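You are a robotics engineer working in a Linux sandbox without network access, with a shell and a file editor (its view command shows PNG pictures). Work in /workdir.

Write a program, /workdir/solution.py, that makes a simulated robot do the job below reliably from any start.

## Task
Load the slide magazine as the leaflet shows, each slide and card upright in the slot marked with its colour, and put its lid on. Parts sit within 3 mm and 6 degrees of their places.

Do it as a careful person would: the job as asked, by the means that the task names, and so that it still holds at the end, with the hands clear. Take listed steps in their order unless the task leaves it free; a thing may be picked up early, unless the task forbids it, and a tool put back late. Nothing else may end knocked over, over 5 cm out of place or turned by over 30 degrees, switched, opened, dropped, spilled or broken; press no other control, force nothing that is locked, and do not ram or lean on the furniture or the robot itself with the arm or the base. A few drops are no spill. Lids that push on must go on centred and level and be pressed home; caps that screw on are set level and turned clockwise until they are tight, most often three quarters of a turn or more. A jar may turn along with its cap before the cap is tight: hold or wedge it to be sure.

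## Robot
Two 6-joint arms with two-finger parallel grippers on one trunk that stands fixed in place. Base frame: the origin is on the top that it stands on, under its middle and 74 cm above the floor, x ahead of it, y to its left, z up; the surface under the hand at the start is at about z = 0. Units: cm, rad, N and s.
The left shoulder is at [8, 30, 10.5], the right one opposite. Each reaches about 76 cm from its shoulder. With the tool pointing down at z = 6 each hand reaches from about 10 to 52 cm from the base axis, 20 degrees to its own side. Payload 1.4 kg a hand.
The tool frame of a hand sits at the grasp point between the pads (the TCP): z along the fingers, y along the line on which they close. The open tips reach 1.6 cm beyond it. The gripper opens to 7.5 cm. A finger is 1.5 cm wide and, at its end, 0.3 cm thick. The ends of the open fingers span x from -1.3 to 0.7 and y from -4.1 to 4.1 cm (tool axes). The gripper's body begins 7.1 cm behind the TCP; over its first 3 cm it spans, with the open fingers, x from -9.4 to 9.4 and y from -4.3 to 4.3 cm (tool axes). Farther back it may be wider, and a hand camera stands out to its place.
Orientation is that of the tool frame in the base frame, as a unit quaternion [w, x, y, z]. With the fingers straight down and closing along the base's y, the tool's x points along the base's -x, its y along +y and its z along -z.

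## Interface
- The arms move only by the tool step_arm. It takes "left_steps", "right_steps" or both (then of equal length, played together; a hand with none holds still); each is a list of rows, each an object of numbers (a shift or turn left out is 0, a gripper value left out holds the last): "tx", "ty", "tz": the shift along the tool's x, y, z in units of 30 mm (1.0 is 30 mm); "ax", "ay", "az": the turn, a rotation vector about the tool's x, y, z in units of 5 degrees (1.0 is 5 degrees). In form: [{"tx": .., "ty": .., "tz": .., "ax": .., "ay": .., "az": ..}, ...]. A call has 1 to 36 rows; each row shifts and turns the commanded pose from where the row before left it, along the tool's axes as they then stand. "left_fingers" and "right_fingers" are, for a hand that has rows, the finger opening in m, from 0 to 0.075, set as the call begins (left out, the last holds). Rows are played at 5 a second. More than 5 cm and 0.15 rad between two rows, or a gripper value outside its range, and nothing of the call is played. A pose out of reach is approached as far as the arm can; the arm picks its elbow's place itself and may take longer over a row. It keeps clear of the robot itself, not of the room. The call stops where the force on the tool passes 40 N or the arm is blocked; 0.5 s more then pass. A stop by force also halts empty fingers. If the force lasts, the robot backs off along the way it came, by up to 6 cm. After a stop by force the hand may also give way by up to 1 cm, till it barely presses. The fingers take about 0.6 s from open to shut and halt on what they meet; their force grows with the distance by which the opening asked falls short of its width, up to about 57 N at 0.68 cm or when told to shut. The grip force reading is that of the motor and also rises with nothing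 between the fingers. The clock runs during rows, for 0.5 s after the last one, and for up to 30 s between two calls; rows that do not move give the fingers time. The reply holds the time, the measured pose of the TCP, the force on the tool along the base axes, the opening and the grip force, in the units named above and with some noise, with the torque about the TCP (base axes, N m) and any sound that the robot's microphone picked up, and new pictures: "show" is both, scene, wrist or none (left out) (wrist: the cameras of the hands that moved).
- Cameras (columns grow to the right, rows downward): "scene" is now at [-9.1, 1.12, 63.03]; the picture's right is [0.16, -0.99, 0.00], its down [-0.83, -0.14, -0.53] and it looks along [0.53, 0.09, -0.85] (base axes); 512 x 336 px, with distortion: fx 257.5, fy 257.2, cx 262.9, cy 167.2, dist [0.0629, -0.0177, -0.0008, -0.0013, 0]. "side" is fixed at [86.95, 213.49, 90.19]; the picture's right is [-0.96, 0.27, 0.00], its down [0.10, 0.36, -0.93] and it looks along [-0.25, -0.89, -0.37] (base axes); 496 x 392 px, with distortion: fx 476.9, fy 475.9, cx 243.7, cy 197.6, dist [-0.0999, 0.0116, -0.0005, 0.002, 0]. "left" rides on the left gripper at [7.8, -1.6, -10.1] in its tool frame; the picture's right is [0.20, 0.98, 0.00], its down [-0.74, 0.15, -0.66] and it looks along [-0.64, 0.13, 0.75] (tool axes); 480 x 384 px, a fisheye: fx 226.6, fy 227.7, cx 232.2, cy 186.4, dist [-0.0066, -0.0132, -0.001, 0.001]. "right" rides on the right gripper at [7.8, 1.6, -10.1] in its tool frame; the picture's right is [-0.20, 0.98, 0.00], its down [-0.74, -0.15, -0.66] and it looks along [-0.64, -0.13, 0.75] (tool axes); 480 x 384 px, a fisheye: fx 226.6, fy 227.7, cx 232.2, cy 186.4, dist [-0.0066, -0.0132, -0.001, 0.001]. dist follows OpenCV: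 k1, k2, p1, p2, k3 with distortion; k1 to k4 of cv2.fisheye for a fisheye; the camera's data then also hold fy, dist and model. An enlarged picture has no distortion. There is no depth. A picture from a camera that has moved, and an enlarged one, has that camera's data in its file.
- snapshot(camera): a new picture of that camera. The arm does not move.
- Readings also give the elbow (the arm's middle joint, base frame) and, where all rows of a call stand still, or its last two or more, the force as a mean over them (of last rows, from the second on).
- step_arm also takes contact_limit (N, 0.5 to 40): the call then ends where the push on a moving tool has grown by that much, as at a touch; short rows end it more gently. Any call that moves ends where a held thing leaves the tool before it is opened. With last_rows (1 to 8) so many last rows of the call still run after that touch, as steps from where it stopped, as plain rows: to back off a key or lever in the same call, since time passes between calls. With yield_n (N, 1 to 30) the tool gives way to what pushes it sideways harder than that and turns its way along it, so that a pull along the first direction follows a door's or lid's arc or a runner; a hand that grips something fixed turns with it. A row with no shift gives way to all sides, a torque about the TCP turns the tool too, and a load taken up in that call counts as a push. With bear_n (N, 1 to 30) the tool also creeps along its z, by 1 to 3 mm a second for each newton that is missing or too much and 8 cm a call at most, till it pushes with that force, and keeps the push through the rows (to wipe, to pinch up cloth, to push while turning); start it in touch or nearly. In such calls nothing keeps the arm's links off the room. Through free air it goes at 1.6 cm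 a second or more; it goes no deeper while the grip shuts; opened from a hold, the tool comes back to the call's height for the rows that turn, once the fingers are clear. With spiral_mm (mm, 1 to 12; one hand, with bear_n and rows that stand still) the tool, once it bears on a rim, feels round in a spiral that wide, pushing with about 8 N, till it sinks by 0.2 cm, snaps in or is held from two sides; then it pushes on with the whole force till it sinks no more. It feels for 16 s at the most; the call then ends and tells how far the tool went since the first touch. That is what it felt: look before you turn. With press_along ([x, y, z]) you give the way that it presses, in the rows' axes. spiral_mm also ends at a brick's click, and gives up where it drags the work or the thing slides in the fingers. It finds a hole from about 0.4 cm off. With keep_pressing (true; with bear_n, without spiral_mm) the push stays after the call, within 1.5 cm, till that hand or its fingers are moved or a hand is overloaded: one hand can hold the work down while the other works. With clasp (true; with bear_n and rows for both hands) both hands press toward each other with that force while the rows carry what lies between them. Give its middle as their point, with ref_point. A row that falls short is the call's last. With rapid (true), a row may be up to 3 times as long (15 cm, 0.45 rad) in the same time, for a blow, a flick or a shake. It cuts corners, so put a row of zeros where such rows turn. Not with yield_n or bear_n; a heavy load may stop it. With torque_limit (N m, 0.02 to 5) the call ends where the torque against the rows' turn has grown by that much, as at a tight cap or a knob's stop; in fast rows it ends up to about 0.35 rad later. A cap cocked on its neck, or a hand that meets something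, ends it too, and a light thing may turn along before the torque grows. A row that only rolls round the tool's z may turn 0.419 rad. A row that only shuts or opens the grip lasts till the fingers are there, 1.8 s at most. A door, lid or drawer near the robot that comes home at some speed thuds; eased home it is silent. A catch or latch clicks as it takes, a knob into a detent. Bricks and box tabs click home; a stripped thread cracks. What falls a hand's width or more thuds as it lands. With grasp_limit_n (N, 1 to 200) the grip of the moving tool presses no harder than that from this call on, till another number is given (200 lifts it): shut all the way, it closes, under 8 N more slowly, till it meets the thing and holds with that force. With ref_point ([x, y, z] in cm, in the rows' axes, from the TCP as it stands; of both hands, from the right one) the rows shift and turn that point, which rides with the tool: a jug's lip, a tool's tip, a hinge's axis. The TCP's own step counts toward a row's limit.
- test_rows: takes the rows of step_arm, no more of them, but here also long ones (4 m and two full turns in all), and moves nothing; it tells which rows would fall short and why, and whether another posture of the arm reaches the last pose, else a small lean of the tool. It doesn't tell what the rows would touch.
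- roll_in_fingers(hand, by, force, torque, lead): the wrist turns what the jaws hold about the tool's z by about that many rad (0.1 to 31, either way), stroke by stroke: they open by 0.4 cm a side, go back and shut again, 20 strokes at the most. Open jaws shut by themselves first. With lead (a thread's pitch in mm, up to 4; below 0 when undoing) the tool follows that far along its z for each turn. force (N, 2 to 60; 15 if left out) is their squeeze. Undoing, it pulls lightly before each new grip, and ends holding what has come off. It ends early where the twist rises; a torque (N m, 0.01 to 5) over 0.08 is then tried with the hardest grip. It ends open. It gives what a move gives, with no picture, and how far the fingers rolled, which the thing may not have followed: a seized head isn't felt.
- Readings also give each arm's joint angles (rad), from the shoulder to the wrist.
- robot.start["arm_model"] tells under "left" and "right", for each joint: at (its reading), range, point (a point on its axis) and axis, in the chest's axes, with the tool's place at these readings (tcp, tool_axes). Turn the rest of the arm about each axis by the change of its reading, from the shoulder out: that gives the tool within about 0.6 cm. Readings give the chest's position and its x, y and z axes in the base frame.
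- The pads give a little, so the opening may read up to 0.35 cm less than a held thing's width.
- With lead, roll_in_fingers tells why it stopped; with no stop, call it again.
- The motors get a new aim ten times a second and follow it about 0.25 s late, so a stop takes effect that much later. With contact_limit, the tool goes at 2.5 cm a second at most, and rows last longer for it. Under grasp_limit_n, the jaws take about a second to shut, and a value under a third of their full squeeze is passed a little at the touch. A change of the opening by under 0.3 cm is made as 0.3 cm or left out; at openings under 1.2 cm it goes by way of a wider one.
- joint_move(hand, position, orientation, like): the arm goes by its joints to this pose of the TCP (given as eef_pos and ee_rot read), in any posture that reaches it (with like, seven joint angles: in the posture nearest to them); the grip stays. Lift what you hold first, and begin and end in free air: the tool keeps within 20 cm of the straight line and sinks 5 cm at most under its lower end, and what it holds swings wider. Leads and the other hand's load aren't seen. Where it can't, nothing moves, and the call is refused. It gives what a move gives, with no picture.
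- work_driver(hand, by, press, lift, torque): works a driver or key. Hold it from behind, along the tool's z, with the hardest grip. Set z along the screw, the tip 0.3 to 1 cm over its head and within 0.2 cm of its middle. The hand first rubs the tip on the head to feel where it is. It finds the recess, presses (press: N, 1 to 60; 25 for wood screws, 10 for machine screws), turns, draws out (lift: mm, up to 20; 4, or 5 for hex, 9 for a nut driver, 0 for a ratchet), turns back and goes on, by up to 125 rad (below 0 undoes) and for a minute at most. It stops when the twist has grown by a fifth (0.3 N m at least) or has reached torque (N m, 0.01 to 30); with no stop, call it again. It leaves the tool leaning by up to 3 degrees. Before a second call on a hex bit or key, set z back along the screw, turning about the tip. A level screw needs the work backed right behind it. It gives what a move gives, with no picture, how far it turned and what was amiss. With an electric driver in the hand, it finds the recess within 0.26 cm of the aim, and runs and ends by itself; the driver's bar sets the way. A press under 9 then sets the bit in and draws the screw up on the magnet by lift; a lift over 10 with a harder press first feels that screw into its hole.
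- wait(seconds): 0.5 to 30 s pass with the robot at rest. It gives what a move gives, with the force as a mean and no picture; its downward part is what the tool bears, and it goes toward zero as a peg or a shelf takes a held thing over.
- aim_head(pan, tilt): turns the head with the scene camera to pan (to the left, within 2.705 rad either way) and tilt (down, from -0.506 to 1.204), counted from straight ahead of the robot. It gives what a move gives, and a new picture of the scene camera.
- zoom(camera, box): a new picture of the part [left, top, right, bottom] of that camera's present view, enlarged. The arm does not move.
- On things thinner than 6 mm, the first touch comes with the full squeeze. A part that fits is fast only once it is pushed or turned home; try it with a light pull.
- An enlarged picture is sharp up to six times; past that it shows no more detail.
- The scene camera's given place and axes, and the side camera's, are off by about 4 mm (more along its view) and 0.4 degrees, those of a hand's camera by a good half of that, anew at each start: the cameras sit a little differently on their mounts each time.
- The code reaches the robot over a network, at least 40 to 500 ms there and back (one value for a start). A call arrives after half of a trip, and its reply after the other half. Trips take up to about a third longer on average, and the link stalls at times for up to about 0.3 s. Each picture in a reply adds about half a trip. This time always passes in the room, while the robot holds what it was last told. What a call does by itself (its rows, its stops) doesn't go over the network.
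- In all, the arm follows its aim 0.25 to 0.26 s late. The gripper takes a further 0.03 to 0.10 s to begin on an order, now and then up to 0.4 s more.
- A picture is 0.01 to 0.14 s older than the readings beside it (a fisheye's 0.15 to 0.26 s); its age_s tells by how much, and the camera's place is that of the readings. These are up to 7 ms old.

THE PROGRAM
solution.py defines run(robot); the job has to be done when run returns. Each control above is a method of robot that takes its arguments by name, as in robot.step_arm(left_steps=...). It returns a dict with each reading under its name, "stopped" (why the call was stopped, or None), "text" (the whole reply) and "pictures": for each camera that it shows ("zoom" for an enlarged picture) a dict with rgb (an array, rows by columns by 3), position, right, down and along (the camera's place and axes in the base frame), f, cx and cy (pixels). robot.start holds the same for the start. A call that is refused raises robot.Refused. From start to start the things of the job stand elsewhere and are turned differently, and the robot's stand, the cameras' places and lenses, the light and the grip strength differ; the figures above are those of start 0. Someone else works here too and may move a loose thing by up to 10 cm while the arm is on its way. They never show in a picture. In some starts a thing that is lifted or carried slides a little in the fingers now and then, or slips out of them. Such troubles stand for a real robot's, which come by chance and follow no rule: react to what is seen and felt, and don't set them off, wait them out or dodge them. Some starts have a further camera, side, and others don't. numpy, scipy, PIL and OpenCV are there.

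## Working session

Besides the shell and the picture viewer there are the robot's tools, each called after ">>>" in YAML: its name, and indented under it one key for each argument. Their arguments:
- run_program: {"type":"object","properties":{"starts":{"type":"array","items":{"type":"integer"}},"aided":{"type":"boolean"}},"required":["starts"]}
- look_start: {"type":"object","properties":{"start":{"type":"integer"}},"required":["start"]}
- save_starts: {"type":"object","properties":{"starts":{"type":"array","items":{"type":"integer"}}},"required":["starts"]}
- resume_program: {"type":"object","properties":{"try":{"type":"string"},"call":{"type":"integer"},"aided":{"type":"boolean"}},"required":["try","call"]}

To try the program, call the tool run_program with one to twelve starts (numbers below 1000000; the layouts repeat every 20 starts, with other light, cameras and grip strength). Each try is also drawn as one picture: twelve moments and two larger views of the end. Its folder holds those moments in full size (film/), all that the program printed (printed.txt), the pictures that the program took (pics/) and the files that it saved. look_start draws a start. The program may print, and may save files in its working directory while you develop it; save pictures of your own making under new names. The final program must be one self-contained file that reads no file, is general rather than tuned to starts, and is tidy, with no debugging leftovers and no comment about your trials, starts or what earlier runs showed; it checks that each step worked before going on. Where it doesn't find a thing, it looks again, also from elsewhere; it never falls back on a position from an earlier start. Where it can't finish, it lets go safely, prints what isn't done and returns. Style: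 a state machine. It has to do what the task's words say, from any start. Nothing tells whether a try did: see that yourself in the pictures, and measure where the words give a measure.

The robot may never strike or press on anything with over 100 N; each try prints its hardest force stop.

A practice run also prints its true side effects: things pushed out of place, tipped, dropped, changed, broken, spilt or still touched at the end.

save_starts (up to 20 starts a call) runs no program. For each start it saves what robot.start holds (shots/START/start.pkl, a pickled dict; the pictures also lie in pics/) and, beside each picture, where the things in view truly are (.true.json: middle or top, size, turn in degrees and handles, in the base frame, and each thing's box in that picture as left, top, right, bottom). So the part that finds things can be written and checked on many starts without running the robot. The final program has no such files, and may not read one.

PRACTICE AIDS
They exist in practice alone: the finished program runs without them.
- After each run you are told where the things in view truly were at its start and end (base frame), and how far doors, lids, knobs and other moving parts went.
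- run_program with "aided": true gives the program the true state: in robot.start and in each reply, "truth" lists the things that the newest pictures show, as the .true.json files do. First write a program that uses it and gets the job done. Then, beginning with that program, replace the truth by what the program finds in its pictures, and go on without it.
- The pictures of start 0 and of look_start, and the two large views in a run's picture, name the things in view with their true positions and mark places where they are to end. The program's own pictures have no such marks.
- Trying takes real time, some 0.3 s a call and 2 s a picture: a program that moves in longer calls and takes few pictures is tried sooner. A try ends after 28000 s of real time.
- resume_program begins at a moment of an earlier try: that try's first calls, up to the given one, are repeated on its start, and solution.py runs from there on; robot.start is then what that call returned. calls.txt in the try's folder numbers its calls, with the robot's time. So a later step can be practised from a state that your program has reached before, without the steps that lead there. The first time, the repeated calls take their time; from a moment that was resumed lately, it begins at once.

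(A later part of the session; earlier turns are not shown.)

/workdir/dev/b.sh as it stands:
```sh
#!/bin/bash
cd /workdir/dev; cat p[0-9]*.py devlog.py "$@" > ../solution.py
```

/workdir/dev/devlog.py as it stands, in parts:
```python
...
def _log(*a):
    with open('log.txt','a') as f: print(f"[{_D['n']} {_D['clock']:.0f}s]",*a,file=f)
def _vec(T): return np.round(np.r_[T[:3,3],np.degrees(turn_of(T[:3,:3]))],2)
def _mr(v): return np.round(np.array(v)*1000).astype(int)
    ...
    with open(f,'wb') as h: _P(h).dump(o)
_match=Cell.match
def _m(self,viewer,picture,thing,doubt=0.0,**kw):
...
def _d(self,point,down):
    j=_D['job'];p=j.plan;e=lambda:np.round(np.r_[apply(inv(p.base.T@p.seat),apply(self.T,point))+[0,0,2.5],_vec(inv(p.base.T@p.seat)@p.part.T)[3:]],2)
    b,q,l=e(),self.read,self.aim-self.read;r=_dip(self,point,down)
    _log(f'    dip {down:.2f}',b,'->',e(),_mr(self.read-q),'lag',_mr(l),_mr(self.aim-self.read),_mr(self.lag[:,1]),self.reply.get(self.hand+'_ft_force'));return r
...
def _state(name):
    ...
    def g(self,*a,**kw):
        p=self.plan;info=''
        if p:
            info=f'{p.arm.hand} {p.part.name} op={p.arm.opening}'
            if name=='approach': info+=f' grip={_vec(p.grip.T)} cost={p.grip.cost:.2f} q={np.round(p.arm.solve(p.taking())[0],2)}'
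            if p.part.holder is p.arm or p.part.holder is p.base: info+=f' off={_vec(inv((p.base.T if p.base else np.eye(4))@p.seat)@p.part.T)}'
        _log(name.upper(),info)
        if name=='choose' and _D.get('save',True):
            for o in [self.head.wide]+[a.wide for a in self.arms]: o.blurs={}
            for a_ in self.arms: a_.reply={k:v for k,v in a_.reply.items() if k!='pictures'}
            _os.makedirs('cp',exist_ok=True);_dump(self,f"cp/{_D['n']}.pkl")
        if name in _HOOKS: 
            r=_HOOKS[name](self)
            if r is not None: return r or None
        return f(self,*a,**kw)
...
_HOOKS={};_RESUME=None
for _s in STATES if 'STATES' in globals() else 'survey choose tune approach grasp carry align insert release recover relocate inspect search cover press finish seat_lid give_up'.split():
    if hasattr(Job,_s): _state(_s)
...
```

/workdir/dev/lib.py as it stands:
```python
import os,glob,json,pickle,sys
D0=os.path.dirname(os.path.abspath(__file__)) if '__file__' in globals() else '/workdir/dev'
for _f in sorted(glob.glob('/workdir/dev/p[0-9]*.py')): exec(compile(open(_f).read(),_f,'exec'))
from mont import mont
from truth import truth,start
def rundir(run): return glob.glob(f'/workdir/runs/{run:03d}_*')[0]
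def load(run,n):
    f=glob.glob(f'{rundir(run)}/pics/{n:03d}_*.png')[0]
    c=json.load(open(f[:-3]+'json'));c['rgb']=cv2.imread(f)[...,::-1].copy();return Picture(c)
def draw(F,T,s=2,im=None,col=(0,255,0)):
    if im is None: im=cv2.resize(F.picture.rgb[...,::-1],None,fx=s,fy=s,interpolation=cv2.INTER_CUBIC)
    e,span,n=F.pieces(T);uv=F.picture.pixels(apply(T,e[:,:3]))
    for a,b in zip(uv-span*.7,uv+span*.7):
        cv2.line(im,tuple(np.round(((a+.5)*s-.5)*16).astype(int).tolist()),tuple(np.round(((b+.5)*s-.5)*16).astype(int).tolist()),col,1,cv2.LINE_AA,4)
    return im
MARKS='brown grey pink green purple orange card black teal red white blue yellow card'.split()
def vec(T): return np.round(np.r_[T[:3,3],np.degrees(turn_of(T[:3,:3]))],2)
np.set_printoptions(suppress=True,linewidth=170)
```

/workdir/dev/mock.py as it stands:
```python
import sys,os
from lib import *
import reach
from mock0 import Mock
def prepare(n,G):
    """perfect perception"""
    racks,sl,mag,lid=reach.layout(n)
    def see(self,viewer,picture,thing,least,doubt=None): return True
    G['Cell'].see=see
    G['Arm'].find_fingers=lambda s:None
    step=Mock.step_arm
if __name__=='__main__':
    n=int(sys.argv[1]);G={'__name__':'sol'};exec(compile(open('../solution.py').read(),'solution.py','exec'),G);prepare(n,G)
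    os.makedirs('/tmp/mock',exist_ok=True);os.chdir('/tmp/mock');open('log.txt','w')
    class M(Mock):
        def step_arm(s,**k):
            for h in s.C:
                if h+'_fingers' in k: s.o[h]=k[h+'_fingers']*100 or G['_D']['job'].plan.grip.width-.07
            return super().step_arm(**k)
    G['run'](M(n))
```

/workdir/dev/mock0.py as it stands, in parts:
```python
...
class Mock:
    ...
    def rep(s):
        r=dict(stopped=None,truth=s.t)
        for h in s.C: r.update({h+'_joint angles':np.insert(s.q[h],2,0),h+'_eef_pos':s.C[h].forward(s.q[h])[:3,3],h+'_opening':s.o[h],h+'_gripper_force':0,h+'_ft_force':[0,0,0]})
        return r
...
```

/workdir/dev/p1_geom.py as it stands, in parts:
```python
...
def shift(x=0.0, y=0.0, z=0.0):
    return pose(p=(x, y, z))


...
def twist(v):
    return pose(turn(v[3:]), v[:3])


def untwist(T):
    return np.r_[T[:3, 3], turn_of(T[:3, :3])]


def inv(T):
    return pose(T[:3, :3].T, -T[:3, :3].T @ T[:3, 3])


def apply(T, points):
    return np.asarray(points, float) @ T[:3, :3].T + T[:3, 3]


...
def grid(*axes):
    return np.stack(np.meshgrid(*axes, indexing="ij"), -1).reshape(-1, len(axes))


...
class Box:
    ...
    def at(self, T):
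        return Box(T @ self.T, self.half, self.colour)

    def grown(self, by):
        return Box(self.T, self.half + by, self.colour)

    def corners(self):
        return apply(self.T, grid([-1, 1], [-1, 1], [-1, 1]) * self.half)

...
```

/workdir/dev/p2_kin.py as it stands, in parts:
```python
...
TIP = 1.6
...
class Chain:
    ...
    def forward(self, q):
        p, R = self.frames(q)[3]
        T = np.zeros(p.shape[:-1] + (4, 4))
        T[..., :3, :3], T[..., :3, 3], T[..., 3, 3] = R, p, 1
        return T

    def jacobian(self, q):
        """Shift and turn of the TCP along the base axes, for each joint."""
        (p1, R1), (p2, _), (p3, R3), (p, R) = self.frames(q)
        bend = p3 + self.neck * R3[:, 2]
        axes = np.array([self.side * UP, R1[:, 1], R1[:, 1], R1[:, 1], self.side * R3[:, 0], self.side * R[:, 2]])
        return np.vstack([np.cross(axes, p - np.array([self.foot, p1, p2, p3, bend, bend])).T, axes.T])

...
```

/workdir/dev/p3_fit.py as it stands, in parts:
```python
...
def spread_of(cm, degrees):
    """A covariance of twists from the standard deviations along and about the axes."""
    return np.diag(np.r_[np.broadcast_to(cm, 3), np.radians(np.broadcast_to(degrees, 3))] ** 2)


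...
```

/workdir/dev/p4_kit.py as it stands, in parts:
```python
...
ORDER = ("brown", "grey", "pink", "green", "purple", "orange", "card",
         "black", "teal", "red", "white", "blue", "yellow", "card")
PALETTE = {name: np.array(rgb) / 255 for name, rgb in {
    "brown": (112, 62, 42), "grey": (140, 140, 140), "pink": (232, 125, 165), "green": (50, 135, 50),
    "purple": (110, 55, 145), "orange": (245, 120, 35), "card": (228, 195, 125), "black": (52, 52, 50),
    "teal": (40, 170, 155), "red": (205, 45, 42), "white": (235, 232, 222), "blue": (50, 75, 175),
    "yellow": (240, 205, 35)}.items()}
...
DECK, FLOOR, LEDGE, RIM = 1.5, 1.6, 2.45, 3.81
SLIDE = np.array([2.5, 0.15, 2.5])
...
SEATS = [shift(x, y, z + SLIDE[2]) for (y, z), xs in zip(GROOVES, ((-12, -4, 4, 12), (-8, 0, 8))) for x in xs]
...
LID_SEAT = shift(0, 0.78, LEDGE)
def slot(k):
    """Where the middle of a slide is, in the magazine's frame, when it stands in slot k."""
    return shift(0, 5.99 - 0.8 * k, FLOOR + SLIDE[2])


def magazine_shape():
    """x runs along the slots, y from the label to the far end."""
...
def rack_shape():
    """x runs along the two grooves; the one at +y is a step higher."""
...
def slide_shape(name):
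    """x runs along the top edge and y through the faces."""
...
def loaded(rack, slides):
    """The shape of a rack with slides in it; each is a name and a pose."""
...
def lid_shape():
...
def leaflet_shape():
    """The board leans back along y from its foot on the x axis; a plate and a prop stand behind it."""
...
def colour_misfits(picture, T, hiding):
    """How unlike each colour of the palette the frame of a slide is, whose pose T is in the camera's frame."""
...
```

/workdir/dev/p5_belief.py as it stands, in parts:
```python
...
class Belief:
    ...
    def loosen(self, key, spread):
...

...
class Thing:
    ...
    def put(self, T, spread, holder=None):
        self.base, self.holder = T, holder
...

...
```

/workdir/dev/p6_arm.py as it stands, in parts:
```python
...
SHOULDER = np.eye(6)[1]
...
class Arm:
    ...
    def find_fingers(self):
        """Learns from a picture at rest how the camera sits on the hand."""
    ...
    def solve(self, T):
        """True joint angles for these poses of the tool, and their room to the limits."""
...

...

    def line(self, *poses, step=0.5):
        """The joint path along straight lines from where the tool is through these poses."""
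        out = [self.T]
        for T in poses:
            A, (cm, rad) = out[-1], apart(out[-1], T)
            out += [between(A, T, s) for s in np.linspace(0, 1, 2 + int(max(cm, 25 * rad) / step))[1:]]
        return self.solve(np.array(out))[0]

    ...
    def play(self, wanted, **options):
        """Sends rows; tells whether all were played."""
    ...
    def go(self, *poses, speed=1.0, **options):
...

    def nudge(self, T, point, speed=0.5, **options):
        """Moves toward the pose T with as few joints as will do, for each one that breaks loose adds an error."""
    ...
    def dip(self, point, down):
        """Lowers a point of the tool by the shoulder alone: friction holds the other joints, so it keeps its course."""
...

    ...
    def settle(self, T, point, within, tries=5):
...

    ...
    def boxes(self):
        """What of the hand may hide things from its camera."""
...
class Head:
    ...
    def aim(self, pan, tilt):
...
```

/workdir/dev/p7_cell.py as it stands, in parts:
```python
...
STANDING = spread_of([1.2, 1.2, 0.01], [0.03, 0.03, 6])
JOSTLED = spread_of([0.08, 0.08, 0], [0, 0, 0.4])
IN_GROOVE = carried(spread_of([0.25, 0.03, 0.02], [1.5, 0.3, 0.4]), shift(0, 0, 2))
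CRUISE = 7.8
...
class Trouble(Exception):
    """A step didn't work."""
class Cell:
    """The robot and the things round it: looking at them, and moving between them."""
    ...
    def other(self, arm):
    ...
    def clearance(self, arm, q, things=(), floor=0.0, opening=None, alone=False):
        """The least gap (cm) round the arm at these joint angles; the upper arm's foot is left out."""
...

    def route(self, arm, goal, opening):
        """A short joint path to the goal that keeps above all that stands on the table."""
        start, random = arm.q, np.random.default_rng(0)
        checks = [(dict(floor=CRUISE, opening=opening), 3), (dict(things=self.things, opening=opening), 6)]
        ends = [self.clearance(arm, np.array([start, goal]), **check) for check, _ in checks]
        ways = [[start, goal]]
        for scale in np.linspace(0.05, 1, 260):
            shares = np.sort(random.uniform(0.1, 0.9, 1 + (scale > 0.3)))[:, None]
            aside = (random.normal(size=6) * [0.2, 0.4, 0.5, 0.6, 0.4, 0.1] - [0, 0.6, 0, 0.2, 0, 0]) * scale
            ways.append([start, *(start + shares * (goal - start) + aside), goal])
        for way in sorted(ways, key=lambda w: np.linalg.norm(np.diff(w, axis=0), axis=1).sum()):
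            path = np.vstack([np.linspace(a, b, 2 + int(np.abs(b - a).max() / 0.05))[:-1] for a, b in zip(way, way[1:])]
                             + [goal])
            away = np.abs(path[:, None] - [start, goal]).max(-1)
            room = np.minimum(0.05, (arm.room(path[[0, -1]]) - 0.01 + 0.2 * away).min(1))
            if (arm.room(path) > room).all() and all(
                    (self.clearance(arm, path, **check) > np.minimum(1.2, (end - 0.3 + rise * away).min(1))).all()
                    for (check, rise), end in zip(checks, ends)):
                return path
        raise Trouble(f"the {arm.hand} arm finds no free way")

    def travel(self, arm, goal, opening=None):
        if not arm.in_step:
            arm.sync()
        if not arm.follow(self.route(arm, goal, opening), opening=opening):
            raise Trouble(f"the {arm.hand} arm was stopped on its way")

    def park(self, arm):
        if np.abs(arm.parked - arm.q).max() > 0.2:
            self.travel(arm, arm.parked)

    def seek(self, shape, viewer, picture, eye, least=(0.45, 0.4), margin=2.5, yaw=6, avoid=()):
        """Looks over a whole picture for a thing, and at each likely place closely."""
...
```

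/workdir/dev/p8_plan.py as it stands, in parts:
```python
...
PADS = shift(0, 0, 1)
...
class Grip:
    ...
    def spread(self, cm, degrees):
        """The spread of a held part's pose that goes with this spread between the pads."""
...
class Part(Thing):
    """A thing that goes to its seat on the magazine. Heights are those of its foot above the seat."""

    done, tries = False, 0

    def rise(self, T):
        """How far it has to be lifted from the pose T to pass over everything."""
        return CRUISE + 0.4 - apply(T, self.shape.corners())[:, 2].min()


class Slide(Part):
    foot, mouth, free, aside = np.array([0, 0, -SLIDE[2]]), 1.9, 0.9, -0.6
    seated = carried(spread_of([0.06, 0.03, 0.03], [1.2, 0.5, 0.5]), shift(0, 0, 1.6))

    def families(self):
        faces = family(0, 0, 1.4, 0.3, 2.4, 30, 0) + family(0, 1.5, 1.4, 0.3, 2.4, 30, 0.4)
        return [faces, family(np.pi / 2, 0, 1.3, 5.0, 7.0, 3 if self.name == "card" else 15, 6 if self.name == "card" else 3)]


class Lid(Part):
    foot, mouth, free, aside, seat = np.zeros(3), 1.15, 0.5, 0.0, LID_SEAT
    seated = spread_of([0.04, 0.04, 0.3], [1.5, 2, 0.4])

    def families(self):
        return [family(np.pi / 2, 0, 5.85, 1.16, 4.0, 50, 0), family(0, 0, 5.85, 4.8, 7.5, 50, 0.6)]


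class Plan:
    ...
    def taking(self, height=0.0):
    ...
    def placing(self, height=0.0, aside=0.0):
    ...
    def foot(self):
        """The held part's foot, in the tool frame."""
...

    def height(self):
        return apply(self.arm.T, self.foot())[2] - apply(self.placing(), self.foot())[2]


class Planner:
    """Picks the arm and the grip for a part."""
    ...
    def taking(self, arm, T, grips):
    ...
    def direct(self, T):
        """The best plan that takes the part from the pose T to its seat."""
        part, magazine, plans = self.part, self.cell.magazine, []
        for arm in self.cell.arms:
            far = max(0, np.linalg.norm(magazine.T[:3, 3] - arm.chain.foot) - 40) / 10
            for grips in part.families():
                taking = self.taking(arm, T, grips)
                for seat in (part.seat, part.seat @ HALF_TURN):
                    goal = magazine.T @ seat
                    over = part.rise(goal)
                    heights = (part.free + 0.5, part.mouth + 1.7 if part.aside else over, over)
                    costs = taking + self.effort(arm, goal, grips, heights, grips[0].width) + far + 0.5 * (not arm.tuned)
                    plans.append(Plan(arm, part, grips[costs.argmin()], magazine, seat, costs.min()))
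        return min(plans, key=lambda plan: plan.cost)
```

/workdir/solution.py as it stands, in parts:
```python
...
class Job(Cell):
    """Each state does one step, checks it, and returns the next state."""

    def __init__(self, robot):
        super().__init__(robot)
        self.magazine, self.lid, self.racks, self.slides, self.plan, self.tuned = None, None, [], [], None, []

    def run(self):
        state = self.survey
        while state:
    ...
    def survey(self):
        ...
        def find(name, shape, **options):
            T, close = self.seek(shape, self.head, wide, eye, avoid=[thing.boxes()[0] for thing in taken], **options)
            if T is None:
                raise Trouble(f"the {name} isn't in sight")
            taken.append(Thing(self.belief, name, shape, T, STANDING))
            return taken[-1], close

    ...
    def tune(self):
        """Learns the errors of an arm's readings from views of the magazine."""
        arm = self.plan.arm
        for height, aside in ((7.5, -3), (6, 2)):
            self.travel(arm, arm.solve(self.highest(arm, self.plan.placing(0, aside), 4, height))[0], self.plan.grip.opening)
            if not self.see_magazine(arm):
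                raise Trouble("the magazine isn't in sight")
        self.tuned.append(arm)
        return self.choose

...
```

View /workdir/start0/pics/000_scene.png

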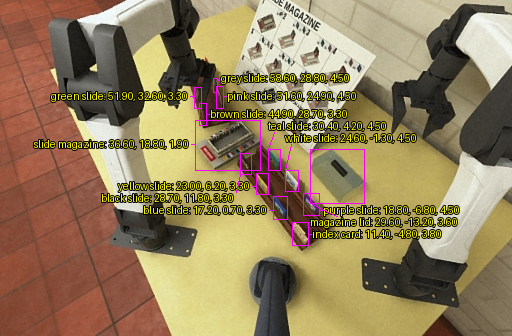

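```bash
cd /workdir/dev; cp p9_job.py old_p9.txt; cat > p9_job.py <<'EOF'

# ---------------------------------------------------------------- the job

ASKEW = spread_of([0.4, 0.3, 0.6], [4, 10, 4])
MOST_TROUBLES, MOST_TRIES = 20, 10


class Job(Cell):
    """Each state does one step, checks it, and returns the next state."""

    def __init__(self, robot):
        super().__init__(robot)
        self.magazine, self.lid, self.parts, self.plan = None, None, [], None

    def run(self):
        state, troubles = self.survey, 0
        while state:
            try:
                state = state()
            except (Trouble, self.robot.Refused) as trouble:
                print("Trouble:", trouble)
                troubles += 1
                state = None

    # ---- looking

    def see_magazine(self, arm):
        self.belief.loosen(self.magazine, JOSTLED)
        picture = arm.picture(apply(self.magazine.T, grid([-5.2, 5.2], [-7, 7], [DECK])))
        if not self.see(arm, picture, self.magazine, 0.45, STANDING):
            raise Trouble("the magazine isn't where it was")

    def see_held(self):
        arm, part, grip = self.plan.arm, self.plan.part, self.plan.grip
        picture = arm.picture(apply(part.T, part.shape.boxes[0].grown(0.9).corners()))
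        return self.see(arm, picture, part, 0.4, grip.spread([0.4, 0, 0.4], [0, 8, 0]))

    def see_part(self, margin):
        """Looks at the part to be taken, and at what it stands in."""
        arm, part = self.plan.arm, self.plan.part
        base = part.holder or part
        self.belief.loosen(base, JOSTLED)
        picture = arm.picture(apply(part.T, part.shape.boxes[0].grown(margin).corners()))
        if not self.see(arm, picture, base, 0.35, STANDING) or part.holder and not self.see(arm, picture, part, 0.3):
            raise Trouble(f"the {part.title} isn't where it was")

    # ---- states

    def survey(self):
        for arm in self.arms:
            arm.find_fingers()
            self.park(arm)
        wide, eye, taken = self.head.picture(), self.head.eye, []

        def find(kind, name, shape, **options):
            T, close = self.seek(shape, self.head, wide, eye, avoid=[thing.boxes()[0] for thing in taken], **options)
            if T is None:
                raise Trouble(f"the {name} isn't in sight")
            taken.append(kind(self.belief, name, shape, T, STANDING))
            return taken[-1], close

        self.leaflet = find(Thing, "leaflet", leaflet_shape(), margin=0)[0]
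        self.magazine = find(Thing, "magazine", magazine_shape())[0]
        misfits, seats = [], []
        for _ in range(2):
            rack, close = find(Thing, "rack", loaded(rack_shape(), [("slide", seat) for seat in SEATS]))
            T = inv(self.head.eye) @ rack.T
            for seat in SEATS:
                hiding = [box.at(T).grown(-0.03) for box in rack.shape.boxes]
                misfits.append(colour_misfits(close, T @ seat, hiding))
                seats.append((rack, seat))
            rack.shape = rack_shape()
        self.lid = find(Lid, "lid", lid_shape(), yaw=25)[0]
        costs = np.array(misfits)[:, [list(PALETTE).index(name) for name in ORDER]]
        slides = []
        for k, i in enumerate(linear_sum_assignment(costs.T)[1]):
            slides.append(Slide(self.belief, ORDER[k], slide_shape(ORDER[k]), seats[i][1], IN_GROOVE, seats[i][0]))
            slides[k].seat = slot(k)
        self.things, self.parts = taken[1:] + slides, slides + [self.lid]
        return self.choose

    def choose(self):
        part = next((part for part in self.parts if not part.done), None)
        if not part:
            return self.finish
        self.plan = Planner(self, part).direct(part.T)
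        if self.plan.cost == np.inf:
            raise Trouble(f"the {part.title} is out of reach")
        self.park(self.other(self.plan.arm))
        return self.approach if self.plan.arm.tuned else self.tune

    def tune(self):
        """Learns the errors of an arm's readings from views of the magazine."""
        plan, arm = self.plan, self.plan.arm
        for height, aside in ((7.5, -3), (6, 2)):
            self.travel(arm, arm.solve(arm.raised(plan.placing(0, aside), 4, height))[0], plan.grip.opening)
            self.see_magazine(arm)
        arm.tuned = True
        return self.choose

    def approach(self):
        plan, arm = self.plan, self.plan.arm
        self.travel(arm, arm.solve(plan.taking(3.3))[0], plan.grip.opening)
        self.see_part(4.0)
        return self.grasp

    def grasp(self):
        plan, arm, part, grip = self.plan, self.plan.arm, self.plan.part, self.plan.grip
        arm.go(plan.taking(1.6), plan.taking())
        self.see_part(1.8)
        arm.settle(plan.taking(), (0, 0, TIP), 0.15, 3)
        arm.grip(0, 6, grasp_limit_n=grip.force)
        if not plan.holds():
            raise Trouble(f"the fingers missed the {part.title}")
        off = untwist(inv(arm.T @ PADS) @ plan.taking() @ PADS) * [1, 0, 1, 0, 1, 0]
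        part.put(PADS @ twist(off) @ inv(grip.T @ PADS), grip.spread([0.1, 0.01, 0.08], [0.3, 0.8, 0.3]), arm)
        arm.held = part
        arm.go(shift(0, 0, 2) @ arm.T, arm.raised(arm.T, 2.5, part.rise(part.T)), speed=1.5)
        self.see_held()
        return self.carry

    def carry(self):
        plan, arm, part = self.plan, self.plan.arm, self.plan.part
        over = plan.placing(0, part.aside)
        self.travel(arm, arm.solve(arm.raised(over, part.mouth + 1.7, part.rise(over @ part.local)))[0])
        self.see_held()
        self.see_magazine(arm)
        return self.align

    def align(self):
        plan, arm, part = self.plan, self.plan.arm, self.plan.part
        arm.go(plan.placing(part.clear, part.aside), plan.hover())
        self.see_held()
        self.see_magazine(arm)
        arm.settle(plan.hover(), plan.foot(), 0.1)
        return self.insert

    def insert(self):
        plan, arm, part = self.plan, self.plan.arm, self.plan.part
        lever = arm.lever(arm.q, plan.foot())
        for _ in range(5):
            height = plan.offset()[2]
            if height < part.free + 0.25:
                break
            if height > part.mouth or lever > 28:
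                arm.dip(plan.foot(), height - max(part.free, min(part.mouth - 0.01 * lever, height - 0.02 * lever)))
            else:
                arm.nudge(plan.placing(max(part.free, height - 0.5)), plan.foot(), 0.15)
            if arm.aim[1] - arm.read[1] > 0.033:
                break
        self.see_held()
        self.see_magazine(arm)
        _, aside, height = plan.offset()
        if height < part.free + 0.45 and abs(aside) < 0.3:
            return self.press if part is self.lid else self.release
        part.tries += 1
        if part.tries > MOST_TRIES:
            raise Trouble(f"the {part.title} doesn't go in")
        arm.go(shift(0, 0, part.clear - height) @ arm.T)
        return self.align

    def press(self):
        return self.release

    def release(self):
        plan, arm, part = self.plan, self.plan.arm, self.plan.part
        arm.grip(plan.grip.width + 0.6)
        arm.held = None
        part.put(plan.seat, part.seated, self.magazine)
        arm.go(shift(0, 0, 2.5) @ arm.T)
        return self.inspect

    def inspect(self):
        plan, arm, part = self.plan, self.plan.arm, self.plan.part
        self.see_magazine(arm)
        self.see(arm, arm.picture(apply(part.T, part.shape.boxes[0].grown(0.9).corners())), part, 0.3, ASKEW)
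        part.done = True
        return self.choose

    def finish(self):
        for arm in self.arms:
            self.park(arm)
        return None


def run(robot):
    Job(robot).run()
EOF
python3 - <<'EOF'
import re
p='p8_plan.py';s=open(p).read()
s=s.replace('''    done, tries = False, 0

''','''    done, tries = False, 0

    @property
    def title(self):
        return self.name if self.name in ("lid", "card") else self.name + " slide"

''')
s=s.replace("foot, mouth, free, aside = np.array([0, 0, -SLIDE[2]]), 1.9, 0.9, -0.6","foot, clear, mouth, free, aside = np.array([0, 0, -SLIDE[2]]), 3.6, 1.9, 0.9, -0.6")
s=s.replace("foot, mouth, free, aside, seat = np.zeros(3), 1.15, 0.5, 0.0, LID_SEAT","foot, clear, mouth, free, aside, seat = np.zeros(3), 5.6, 1.15, 0.5, 0.0, LID_SEAT")
s=s.replace('''    def height(self):
        return apply(self.arm.T, self.foot())[2] - apply(self.placing(), self.foot())[2]
''','''    def offset(self):
        """Where the held part's foot is from its place, along the seat's axes."""
        return apply(inv(self.placing() @ self.part.local) @ self.part.T, self.part.foot) - self.part.foot

    def hover(self):
        """The tool's pose from which a dip takes the part's foot through the mouth of its seat."""
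        arm = self.arm
        q = arm.solve(self.placing(self.part.mouth))[0]
        return arm.chain.forward(q - SHOULDER * max(0.018, 0.5 / arm.lever(q, self.foot()))) @ arm.mount

    def holds(self):
        return -0.2 < self.arm.opening - self.grip.width + 0.1 * (self.grip.width > 1) < 0.15
''')
s=s.replace("heights = (part.free + 0.5, part.mouth + 1.7 if part.aside else over, over)","heights = (part.free + 0.5, part.clear, over)")
open(p,'w').write(s)
p='p6_arm.py';s=open(p).read()
s=s.replace('''    def line(self, *poses, step=0.5):''','''    def raised(self, T, least, most):
        """The pose T raised by most, or by as much as the arm can reach."""
        heights = np.arange(max(most, least + 0.1), least, -0.5)
        room = self.solve(np.array([shift(0, 0, height) @ T for height in heights]))[1]
        return shift(0, 0, heights[room > 0.07].max(initial=least)) @ T

    def line(self, *poses, step=0.5):''')
open(p,'w').write(s)
p='devlog.py';s=open(p).read()
s=s.replace("np.r_[apply(inv(p.base.T@p.seat),apply(self.T,point))+[0,0,2.5],_vec(inv(p.base.T@p.seat)@p.part.T)[3:]]","np.r_[p.offset(),_vec(inv(p.placing()@p.part.local)@p.part.T)[3:]]")
s=s.replace("cost={p.grip.cost:.2f}","cost={p.cost:.2f}")
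s=s.replace("'survey choose tune approach grasp carry align insert release recover relocate inspect search cover press finish seat_lid give_up'","'survey choose tune approach grasp carry align insert release recover relocate inspect search press finish regrasp set_down give_up'")
s=s.replace("_match=Cell.match","_print=print\ndef print(*a,**k):\n    if 'file' not in k: _log('PRINT',*a)\n    _print(*a,**k)\n_match=Cell.match")
open(p,'w').write(s)
EOF
./b.sh; for s in 2 8; do python3 mock.py $s; grep -c RELEASE /tmp/mock/log.txt; tail -4 /tmp/mock/log.txt | cut -c1-200; done
```

```text
Trouble: the left arm finds no free way
13
[309 0s] GRASP left card op=2.4
[314 0s] CARRY left card op=0.22999999999999998 off=[ 30.01  -2.9    6.6   -0.03  -0.1  146.69]
[314 0s] PRINT Trouble: the left arm finds no free way
[314 0s] END cpu 18.027952725
15
[404 0s] INSPECT left lid op=1.7599999999999998 off=[0. 0. 0. 0. 0. 0.]
[406 0s] CHOOSE left lid op=1.7599999999999998 off=[0. 0. 0. 0. 0. 0.]
[406 0s] FINISH left lid op=1.7599999999999998 off=[0. 0. 0. 0. 0. 0.]
[407 0s] END cpu 20.046720434
```

```bash
cd /workdir/dev; cat > dbg1.py <<'EOF'
_route=Cell.route
def _r(self,arm,goal,opening):
    try: return _route(self,arm,goal,opening)
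    except Trouble:
        s=arm.q;_print('start',np.round(s,2),'goal',np.round(goal,2),'limits',arm.chain.limits.T)
        path=np.linspace(s,goal,15)
        _print('room',np.round(arm.room(path),2))
        _print('floor',np.round(self.clearance(arm,path,floor=CRUISE),1))
        _print('things',np.round(self.clearance(arm,path,things=self.things),1))
        _print(np.round(arm.chain.forward(path)[:,:3,3]).T,_vec(self.leaflet.T))
        raise
Cell.route=_r
EOF
./b.sh dbg1.py; python3 mock.py 2
```

```text
start [-1.16  0.09  1.67  1.12  1.55 -0.07] goal [ 0.06 -0.61  2.25  1.46  1.31 -1.41] limits [[-2.58309 -1.53589  0.03491 -1.53589  0.03491 -2.05949]
 [ 3.01942  2.05949  3.05433  1.53589  3.10669  2.05949]]
room [0.41 0.39 0.36 0.34 0.32 0.29 0.27 0.24 0.22 0.2  0.17 0.15 0.12 0.1  0.08]
floor [ 0.2  0.4  0.6  0.7  0.7  0.7  0.7  0.5  0.4  0.1 -0.1 -0.5 -0.9 -1.3 -1.8]
things [ 6.   5.6  5.2  5.3  5.5  5.6  5.8  5.9  6.   3.9  1.8  0.7  0.3 -0.1  1. ]
[[19. 20. 21. 22. 23. 23. 23. 23. 23. 23. 22. 21. 20. 19. 18.]
 [59. 56. 54. 51. 49. 46. 44. 41. 39. 37. 35. 34. 32. 31. 29.]
 [14. 14. 14. 14. 14. 15. 14. 14. 14. 14. 14. 13. 13. 12. 12.]] [ 42.82  33.39   0.    -0.    -0.   -92.09]
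Trouble: the left arm finds no free way
```

```bash
cd /workdir/dev; python3 - <<'EOF'
p='p7_cell.py';s=open(p).read()
a=s.index("    def route(self");b=s.index("    def travel(self")
s=s[:a]+'''    def route(self, arm, goal, opening):
        """A short joint path to the goal that keeps, where it can, above all that stands on the table."""
        start, random = arm.q, np.random.default_rng(0)

        def gaps(path):
            return np.array([25 * arm.room(path), self.clearance(arm, path, self.things, opening=opening),
                             self.clearance(arm, path, floor=CRUISE, opening=opening)])

        def judge(vias):
            way = np.array([start, *vias, goal])
            path = np.vstack([np.linspace(a, b, 2 + int(np.abs(b - a).max() / 0.05))[:-1] for a, b in zip(way, way[1:])]
                             + [goal])
            away = np.abs(path[:, None] - [start, goal]).max(-1)
            wanted = np.minimum(1.2, (ends[:, None] - 0.3 + np.multiply.outer([5, 6, 3], away)).min(-1))
            lack = np.maximum(wanted - gaps(path), 0).max(1)
            return lack @ [5, 5, 1] + 2 * np.linalg.norm(np.diff(way, axis=0), axis=1).sum(), lack, vias, path

        ends = gaps(np.array([start, goal]))
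        cost, lack, vias, path = judge(np.linspace(start, goal, 5)[[1, 3]])
        for attempt in range(400):
            if not lack.any():
                break
            aside = random.normal(size=6) * [0.2, 0.4, 0.5, 0.6, 0.4, 0.2] - np.array([0, 0.5, 0, 0.2, 0, 0]) * (attempt % 2)
            trial = judge(vias + np.outer(random.choice([0, 1, 1], 2), aside) * random.uniform(0.2, 1) ** 2)
            if trial[0] < cost:
                cost, lack, vias, path = trial
        if lack[:2].max() > 0.6:
            raise Trouble(f"the {arm.hand} arm finds no free way")
        return path

'''+s[b:]
open(p,'w').write(s)
EOF
cat > dbg1.py <<'EOF'
_route=Cell.route
def _r(self,arm,goal,opening):
    t=time.process_time();p=_route(self,arm,goal,opening);t=time.process_time()-t
    _log(f'    route {t:.1f}s len {np.linalg.norm(np.diff(p,axis=0),axis=1).sum():.2f}/{np.linalg.norm(p[0]-p[-1]):.2f} floor {self.clearance(arm,p,floor=CRUISE,opening=opening)[[0,-1]].round(1)} {self.clearance(arm,p,floor=CRUISE,opening=opening).min():.1f} things {self.clearance(arm,p,self.things,opening=opening).min():.1f}')
    return p
Cell.route=_r
EOF
cat dbg1.py >> devlog.py; ./b.sh; python3 mock.py 2; grep -E "route|END" /tmp/mock/log.txt
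```

```text
[1 0s]     route 0.0s len 0.99/0.99 floor [ 1.7 11.1] 1.7 things 9.5
[3 0s]     route 0.0s len 1.04/1.04 floor [ 2.9 11.1] 2.9 things 9.3
[11 0s]     route 0.0s len 1.67/1.67 floor [11.   5.2] 5.2 things 10.9
[13 0s]     route 0.0s len 0.23/0.23 floor [4.7 3.7] 3.7 things 8.0
[15 0s]     route 0.2s len 1.83/1.82 floor [3.8 0.2] 0.2 things 1.1
[23 0s]     route 0.0s len 1.87/1.81 floor [0.4 0.2] 0.2 things 2.2
[39 0s]     route 0.0s len 1.47/1.47 floor [2.  1.6] 1.2 things 2.3
[48 0s]     route 0.0s len 2.05/1.99 floor [0.5 0.2] 0.2 things 1.8
[64 0s]     route 0.0s len 2.02/2.02 floor [1.9 1.5] 1.5 things 2.4
[71 0s]     route 0.0s len 1.99/1.93 floor [0.5 0.2] 0.2 things 1.8
[87 0s]     route 0.0s len 1.93/1.87 floor [1.7 0.3] 0.3 things 2.6
[94 0s]     route 0.0s len 1.91/1.85 floor [0.4 0.2] 0.2 things 1.8
[110 0s]     route 0.0s len 1.62/1.62 floor [1.7 1.5] 1.5 things 2.5
[118 0s]     route 0.0s len 1.68/1.62 floor [0.4 0.2] 0.2 things 1.8
[134 0s]     route 0.0s len 2.10/2.10 floor [1.6 0.3] 0.3 things 2.0
[141 0s]     route 0.0s len 2.13/2.13 floor [0.3 0.2] 0.2 things 1.6
[156 0s]     route 0.0s len 1.88/1.88 floor [1.4 0.3] 0.3 things 1.6
[163 0s]     route 0.0s len 1.95/1.90 floor [0.2 0.2] 0.2 things 1.8
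[179 0s]     route 0.0s len 2.00/1.94 floor [1.3 0.2] 0.2 things 1.3
[186 0s]     route 0.0s len 0.83/0.71 floor [0.2 0.2] 0.2 things 1.2
[202 0s]     route 0.0s len 1.63/1.63 floor [1.3 1.5] 1.3 things 1.4
[209 0s]     route 0.0s len 1.03/0.92 floor [0.2 0.2] 0.2 things 1.6
[225 0s]     route 0.0s len 2.11/2.11 floor [1.4 1.5] 1.4 things 1.7
[232 0s]     route 0.0s len 2.18/2.13 floor [ 0.2 -0.3] -0.3 things 1.5
[247 0s]     route 0.0s len 1.39/1.39 floor [1.4 1.5] 1.4 things 1.9
[254 0s]     route 0.2s len 1.30/1.29 floor [ 0.2 -0.3] -0.3 things 1.4
[269 0s]     route 0.0s len 1.52/1.52 floor [1.3 0.3] 0.3 things 2.0
[276 0s]     route 0.0s len 1.59/1.53 floor [ 0.2 -0.3] -0.3 things 1.5
[292 0s]     route 0.0s len 1.17/1.07 floor [1.3 0.3] 0.3 things 2.5
[299 0s]     route 0.4s len 1.90/1.21 floor [ 0.2 -1.3] -1.3 things 1.1
[315 0s]     route 0.0s len 2.03/2.03 floor [1.4 0.3] 0.3 things 1.7
[322 0s]     route 4.2s len 2.35/2.07 floor [ 0.2 -1.8] -1.8 things 1.1
[337 0s]     route 0.0s len 2.13/2.13 floor [1.3 1.5] 1.3 things 2.4
[344 0s]     route 0.0s len 1.52/1.52 floor [0.2 0.2] 0.2 things 0.6
[358 0s]     route 0.0s len 0.85/0.85 floor [ 2.8 11.1] 2.8 things 1.9
[359 0s] END cpu 22.730751784
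```

```bash
cd /workdir/dev; cat > e8.py <<'EOF'
def _skip(self):
    for p in self.parts[:-1]: p.done=True
_HOOKS['choose']=_skip
def _press(self):
    plan,arm=self.plan,self.plan.arm
    K=np.array([80,80,80,20,10,10.])
    q0=arm.read
    for F in (4,8,13,19,25,31):
        J=arm.chain.jacobian(arm.read);tip=apply(arm.chain.forward(arm.read),(0,0,TIP))-arm.chain.forward(arm.read)[:3,3]
        Jp=(J[:3]+np.cross(J[3:].T,tip).T)/100
        d=Jp.T@[0,0,-F]/K
        goal=arm.read+d+np.sign(d)*np.minimum(np.abs(d)*.5,.012)
        ok=arm.play(list(np.linspace(arm.aim,goal,4)[1:])+[goal]*2)
        r=arm.reply;W=np.r_[np.array(r[arm.hand+'_ft_force'])/100,r[arm.hand+'_wrist_torque']]
        _log('PRESS',F,ok,'moved',_mr(arm.read-q0),'lag',_mr(arm.aim-arm.read),'F',r[arm.hand+'_ft_force'],'tau',np.round(arm.chain.jacobian(arm.read).T@W,2),'off',np.round(plan.offset(),2),'op',arm.opening)
        if F in(8,19,31):
            self.see_held();self.see_magazine(arm);_log('   seen',_vec(inv(self.magazine.T@plan.seat)@plan.part.T))
        if not ok: break
    arm.play(list(np.linspace(arm.aim,arm.read,3)[1:])+[arm.read]*2)
    return self.release
_HOOKS['press']=_press
EOF
./b.sh e8.py; python3 mock.py 8 2>&1 | tail -3; tail -5 /tmp/mock/log.txt | cut -c1-200
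```

```text
                                                              ~^^^^^^^^^^^^^^^^^^^^^^^^^^
KeyError: 'left_wrist_torque'

    r=arm.reply;W=np.r_[np.array(r[arm.hand+'_ft_force'])/100,r[arm.hand+'_wrist_torque']]
                                                              ~^^^^^^^^^^^^^^^^^^^^^^^^^^
KeyError: 'left_wrist_torque'

[40 0s] END cpu 13.081410435999999
```

```bash
cd /workdir/dev; sed -i "s/h+'_ft_force':\[0,0,0\]/h+'_ft_force':[0,0,0],h+'_wrist_torque':[0,0,0]/" mock0.py; python3 mock.py 8 2>&1 | tail -3; tail -5 /tmp/mock/log.txt | cut -c1-200; python3 -c "
import pickle;print(list(pickle.load(open('../shots/0/start.pkl','rb'))))"
```

```text
[54 0s] INSPECT left lid op=1.7599999999999998 off=[0. 0. 0. 0. 0. 0.]
[56 0s] CHOOSE left lid op=1.7599999999999998 off=[0. 0. 0. 0. 0. 0.]
[56 0s] FINISH left lid op=1.7599999999999998 off=[0. 0. 0. 0. 0. 0.]
[56 0s]     route 0.0s len 1.34/1.34 floor [-15.3  11.1] -15.3 things -7.5
[57 0s] END cpu 13.847245275999999
['stopped', 'text', 'clock', 'left_eef_pos', 'left_ee_rot', 'left_ft_force', 'left_wrist_torque', 'left_opening', 'left_gripper_force', 'left_joint angles', 'left_elbow', 'right_eef_pos', 'right_ee_rot', 'right_ft_force', 'right_wrist_torque', 'right_opening', 'right_gripper_force', 'right_joint angles', 'right_elbow', 'chest position', 'chest axes', 'head pan, tilt', 'pictures', 'arm_model']
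```

>>> run_program:
  starts: [8,4,13]
  aided: true

```text
start 8: the program ran to its end; ended at 66 s after 34 calls; force stops 0; side effects: pw magazine lid is still touched; picture: runs/017_start8/film.png
truly, at the start (base frame, cm): slide magazine middle [41.4, 16.8, 1.9], turned -136.0 degrees; index card middle [12.2, -6.4, 3.8], turned -126.0 degrees; yellow slide middle [21.7, 6.5, 3.3], turned -126.0 degrees; blue slide middle [17.0, 0.1, 3.3], turned -126.0 degrees; white slide middle [24.7, -0.6, 4.5], turned -126.0 degrees; red slide middle [62.1, 46.2, 4.5], turned -116.0 degrees; teal slide middle [29.4, 5.8, 4.5], turned -126.0 degrees; black slide middle [26.5, 13.0, 3.3], turned -126.0 degrees; index card middle [54.4, 45.4, 3.8], turned -116.0 degrees; orange slide middle [57.9, 52.6, 3.3], turned -116.0 degrees; purple slide middle [19.9, -7.1, 4.5], turned -126.0 degrees; green slide middle [51.0, 38.2, 3.3], turned -116.0 degrees; pink slide middle [55.2, 31.7, 4.5], turned -116.0 degrees; grey slide middle [58.6, 39.0, 4.5], turned -116.0 degrees; brown slide middle [47.5, 31.0, 3.3], turned -116.0 degrees; magazine lid middle [36.8, -15.4, 3.6], turned -155.0 degrees
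truly, at the end (base frame, cm): slide magazine middle [41.4, 16.8, 1.9], turned -136.0 degrees; index card middle [12.2, -6.4, 3.8], turned -126.0 degrees; yellow slide middle [21.7, 6.5, 3.3], turned -126.0 degrees; blue slide middle [17.0, 0.1, 3.3], turned -126.0 degrees; white slide middle [24.7, -0.6, 4.5], turned -126.0 degrees; red slide middle [62.1, 46.2, 4.5], turned -116.0 degrees; teal slide middle [29.4, 5.8, 4.5], turned -126.0 degrees; black slide middle [26.5, 13.0, 3.3], turned -126.0 degrees; index card middle [54.4, 45.4, 3.8], turned -116.0 degrees; orange slide middle [57.9, 52.6, 3.3], turned -116.0 degrees; purple slide middle [19.9, -7.1, 4.5], turned -126.0 degrees; green slide middle [51.0, 38.2, 3.3], turned -116.0 degrees; pink slide middle [55.2, 31.7, 4.5], turned -116.0 degrees; grey slide middle [58.6, 39.0, 4.5], turned -116.0 degrees; brown slide middle [47.5, 31.0, 3.3], turned -116.0 degrees; magazine lid middle [41.8, 16.4, 7.6], turned -136.0 degrees
Trouble: the magazine isn't where it was

start 4: the program ran to its end; ended at 69 s after 36 calls; force stops 0; side effects: pw magazine lid is still touched; picture: runs/017_start4/film.png
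truly, at the start (base frame, cm): slide magazine middle [30.3, -26.6, 1.9], turned -37.0 degrees; index card middle [55.5, -55.8, 3.8], turned -35.0 degrees; yellow slide middle [42.4, -46.5, 3.3], turned -35.0 degrees; blue slide middle [49.0, -51.2, 3.3], turned -35.0 degrees; white slide middle [49.5, -43.5, 4.5], turned -35.0 degrees; red slide middle [13.8, 7.4, 4.5], turned -38.0 degrees; teal slide middle [43.0, -38.8, 4.5], turned -35.0 degrees; black slide middle [35.9, -41.9, 3.3], turned -35.0 degrees; index card middle [12.9, -0.3, 3.8], turned -38.0 degrees; orange slide middle [6.6, 4.6, 3.3], turned -38.0 degrees; purple slide middle [56.0, -48.1, 4.5], turned -35.0 degrees; green slide middle [19.3, -5.2, 3.3], turned -38.0 degrees; pink slide middle [26.5, -2.4, 4.5], turned -38.0 degrees; grey slide middle [20.1, 2.5, 4.5], turned -38.0 degrees; brown slide middle [25.6, -10.1, 3.3], turned -38.0 degrees; magazine lid middle [62.9, -34.3, 3.6], turned 98.0 degrees
truly, at the end (base frame, cm): slide magazine middle [30.3, -26.6, 1.9], turned -37.0 degrees; index card middle [55.5, -55.8, 3.8], turned -35.0 degrees; yellow slide middle [42.4, -46.5, 3.3], turned -35.0 degrees; blue slide middle [49.0, -51.2, 3.3], turned -35.0 degrees; white slide middle [49.5, -43.5, 4.5], turned -35.0 degrees; red slide middle [13.8, 7.4, 4.5], turned -38.0 degrees; teal slide middle [43.0, -38.8, 4.5], turned -35.0 degrees; black slide middle [35.9, -41.9, 3.3], turned -35.0 degrees; index card middle [12.9, -0.3, 3.8], turned -38.0 degrees; orange slide middle [6.6, 4.6, 3.3], turned -38.0 degrees; purple slide middle [56.0, -48.1, 4.5], turned -35.0 degrees; green slide middle [19.3, -5.2, 3.3], turned -38.0 degrees; pink slide middle [26.5, -2.4, 4.5], turned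 -38.0 degrees; grey slide middle [20.1, 2.5, 4.5], turned -38.0 degrees; brown slide middle [25.6, -10.1, 3.3], turned -38.0 degrees; magazine lid middle [30.8, -26.0, 7.8], turned 143.0 degrees
Trouble: the magazine isn't where it was

start 13: the program ran to its end; ended at 69 s after 35 calls; force stops 0; side effects: pw magazine lid is still touched; picture: runs/017_start13/film.png
truly, at the start (base frame, cm): slide magazine middle [13.7, -5.4, 1.9], turned 178.0 degrees; index card middle [25.8, -40.4, 3.8], turned -89.0 degrees; yellow slide middle [25.4, -24.4, 3.3], turned -89.0 degrees; blue slide middle [25.6, -32.4, 3.3], turned -89.0 degrees; white slide middle [32.1, -28.3, 4.5], turned -89.0 degrees; red slide middle [37.0, 25.8, 4.5], turned -111.0 degrees; teal slide middle [31.9, -20.3, 4.5], turned -89.0 degrees; black slide middle [25.2, -16.4, 3.3], turned -89.0 degrees; index card middle [29.4, 24.5, 3.8], turned -111.0 degrees; orange slide middle [32.3, 31.9, 3.3], turned -111.0 degrees; purple slide middle [32.3, -36.3, 4.5], turned -89.0 degrees; green slide middle [26.5, 17.0, 3.3], turned -111.0 degrees; pink slide middle [31.2, 10.9, 4.5], turned -111.0 degrees; grey slide middle [34.1, 18.3, 4.5], turned -111.0 degrees; brown slide middle [23.6, 9.5, 3.3], turned -111.0 degrees; magazine lid middle [49.8, -41.4, 3.6], turned -84.0 degrees
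truly, at the end (base frame, cm): slide magazine middle [13.7, -5.4, 1.9], turned 178.0 degrees; index card middle [25.8, -40.4, 3.8], turned -89.0 degrees; yellow slide middle [25.4, -24.4, 3.3], turned -89.0 degrees; blue slide middle [25.6, -32.4, 3.3], turned -89.0 degrees; white slide middle [32.1, -28.3, 4.5], turned -89.0 degrees; red slide middle [37.0, 25.8, 4.5], turned -111.0 degrees; teal slide middle [31.9, -20.3, 4.5], turned -89.0 degrees; black slide middle [25.2, -16.4, 3.3], turned -89.0 degrees; index card middle [29.4, 24.5, 3.8], turned -111.0 degrees; orange slide middle [32.3, 31.9, 3.3], turned -111.0 degrees; purple slide middle [32.3, -36.3, 4.5], turned -89.0 degrees; green slide middle [26.5, 17.0, 3.3], turned -111.0 degrees; pink slide middle [31.2, 10.9, 4.5], turned -111.0 degrees; grey slide middle [34.1, 18.3, 4.5], turned -111.0 degrees; brown slide middle [23.6, 9.5, 3.3], turned -111.0 degrees; magazine lid middle [13.5, -6.1, 7.8], turned -2.0 degrees
solution.py:1506: RuntimeWarning: invalid value encountered in sqrt
  _log(f"  #{_D['k']} {w} {thing.name:8s} s={m.score:.2f} c={m.colour:.2f} n={m.count:.0f} d={_vec(inv(ex[0])@m.T)} sd={np.round(np.sqrt(np.diag(ex[2]))[:3],2)} {time.process_time()-t:.1f}s")
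Trouble: the magazine isn't where it was
```

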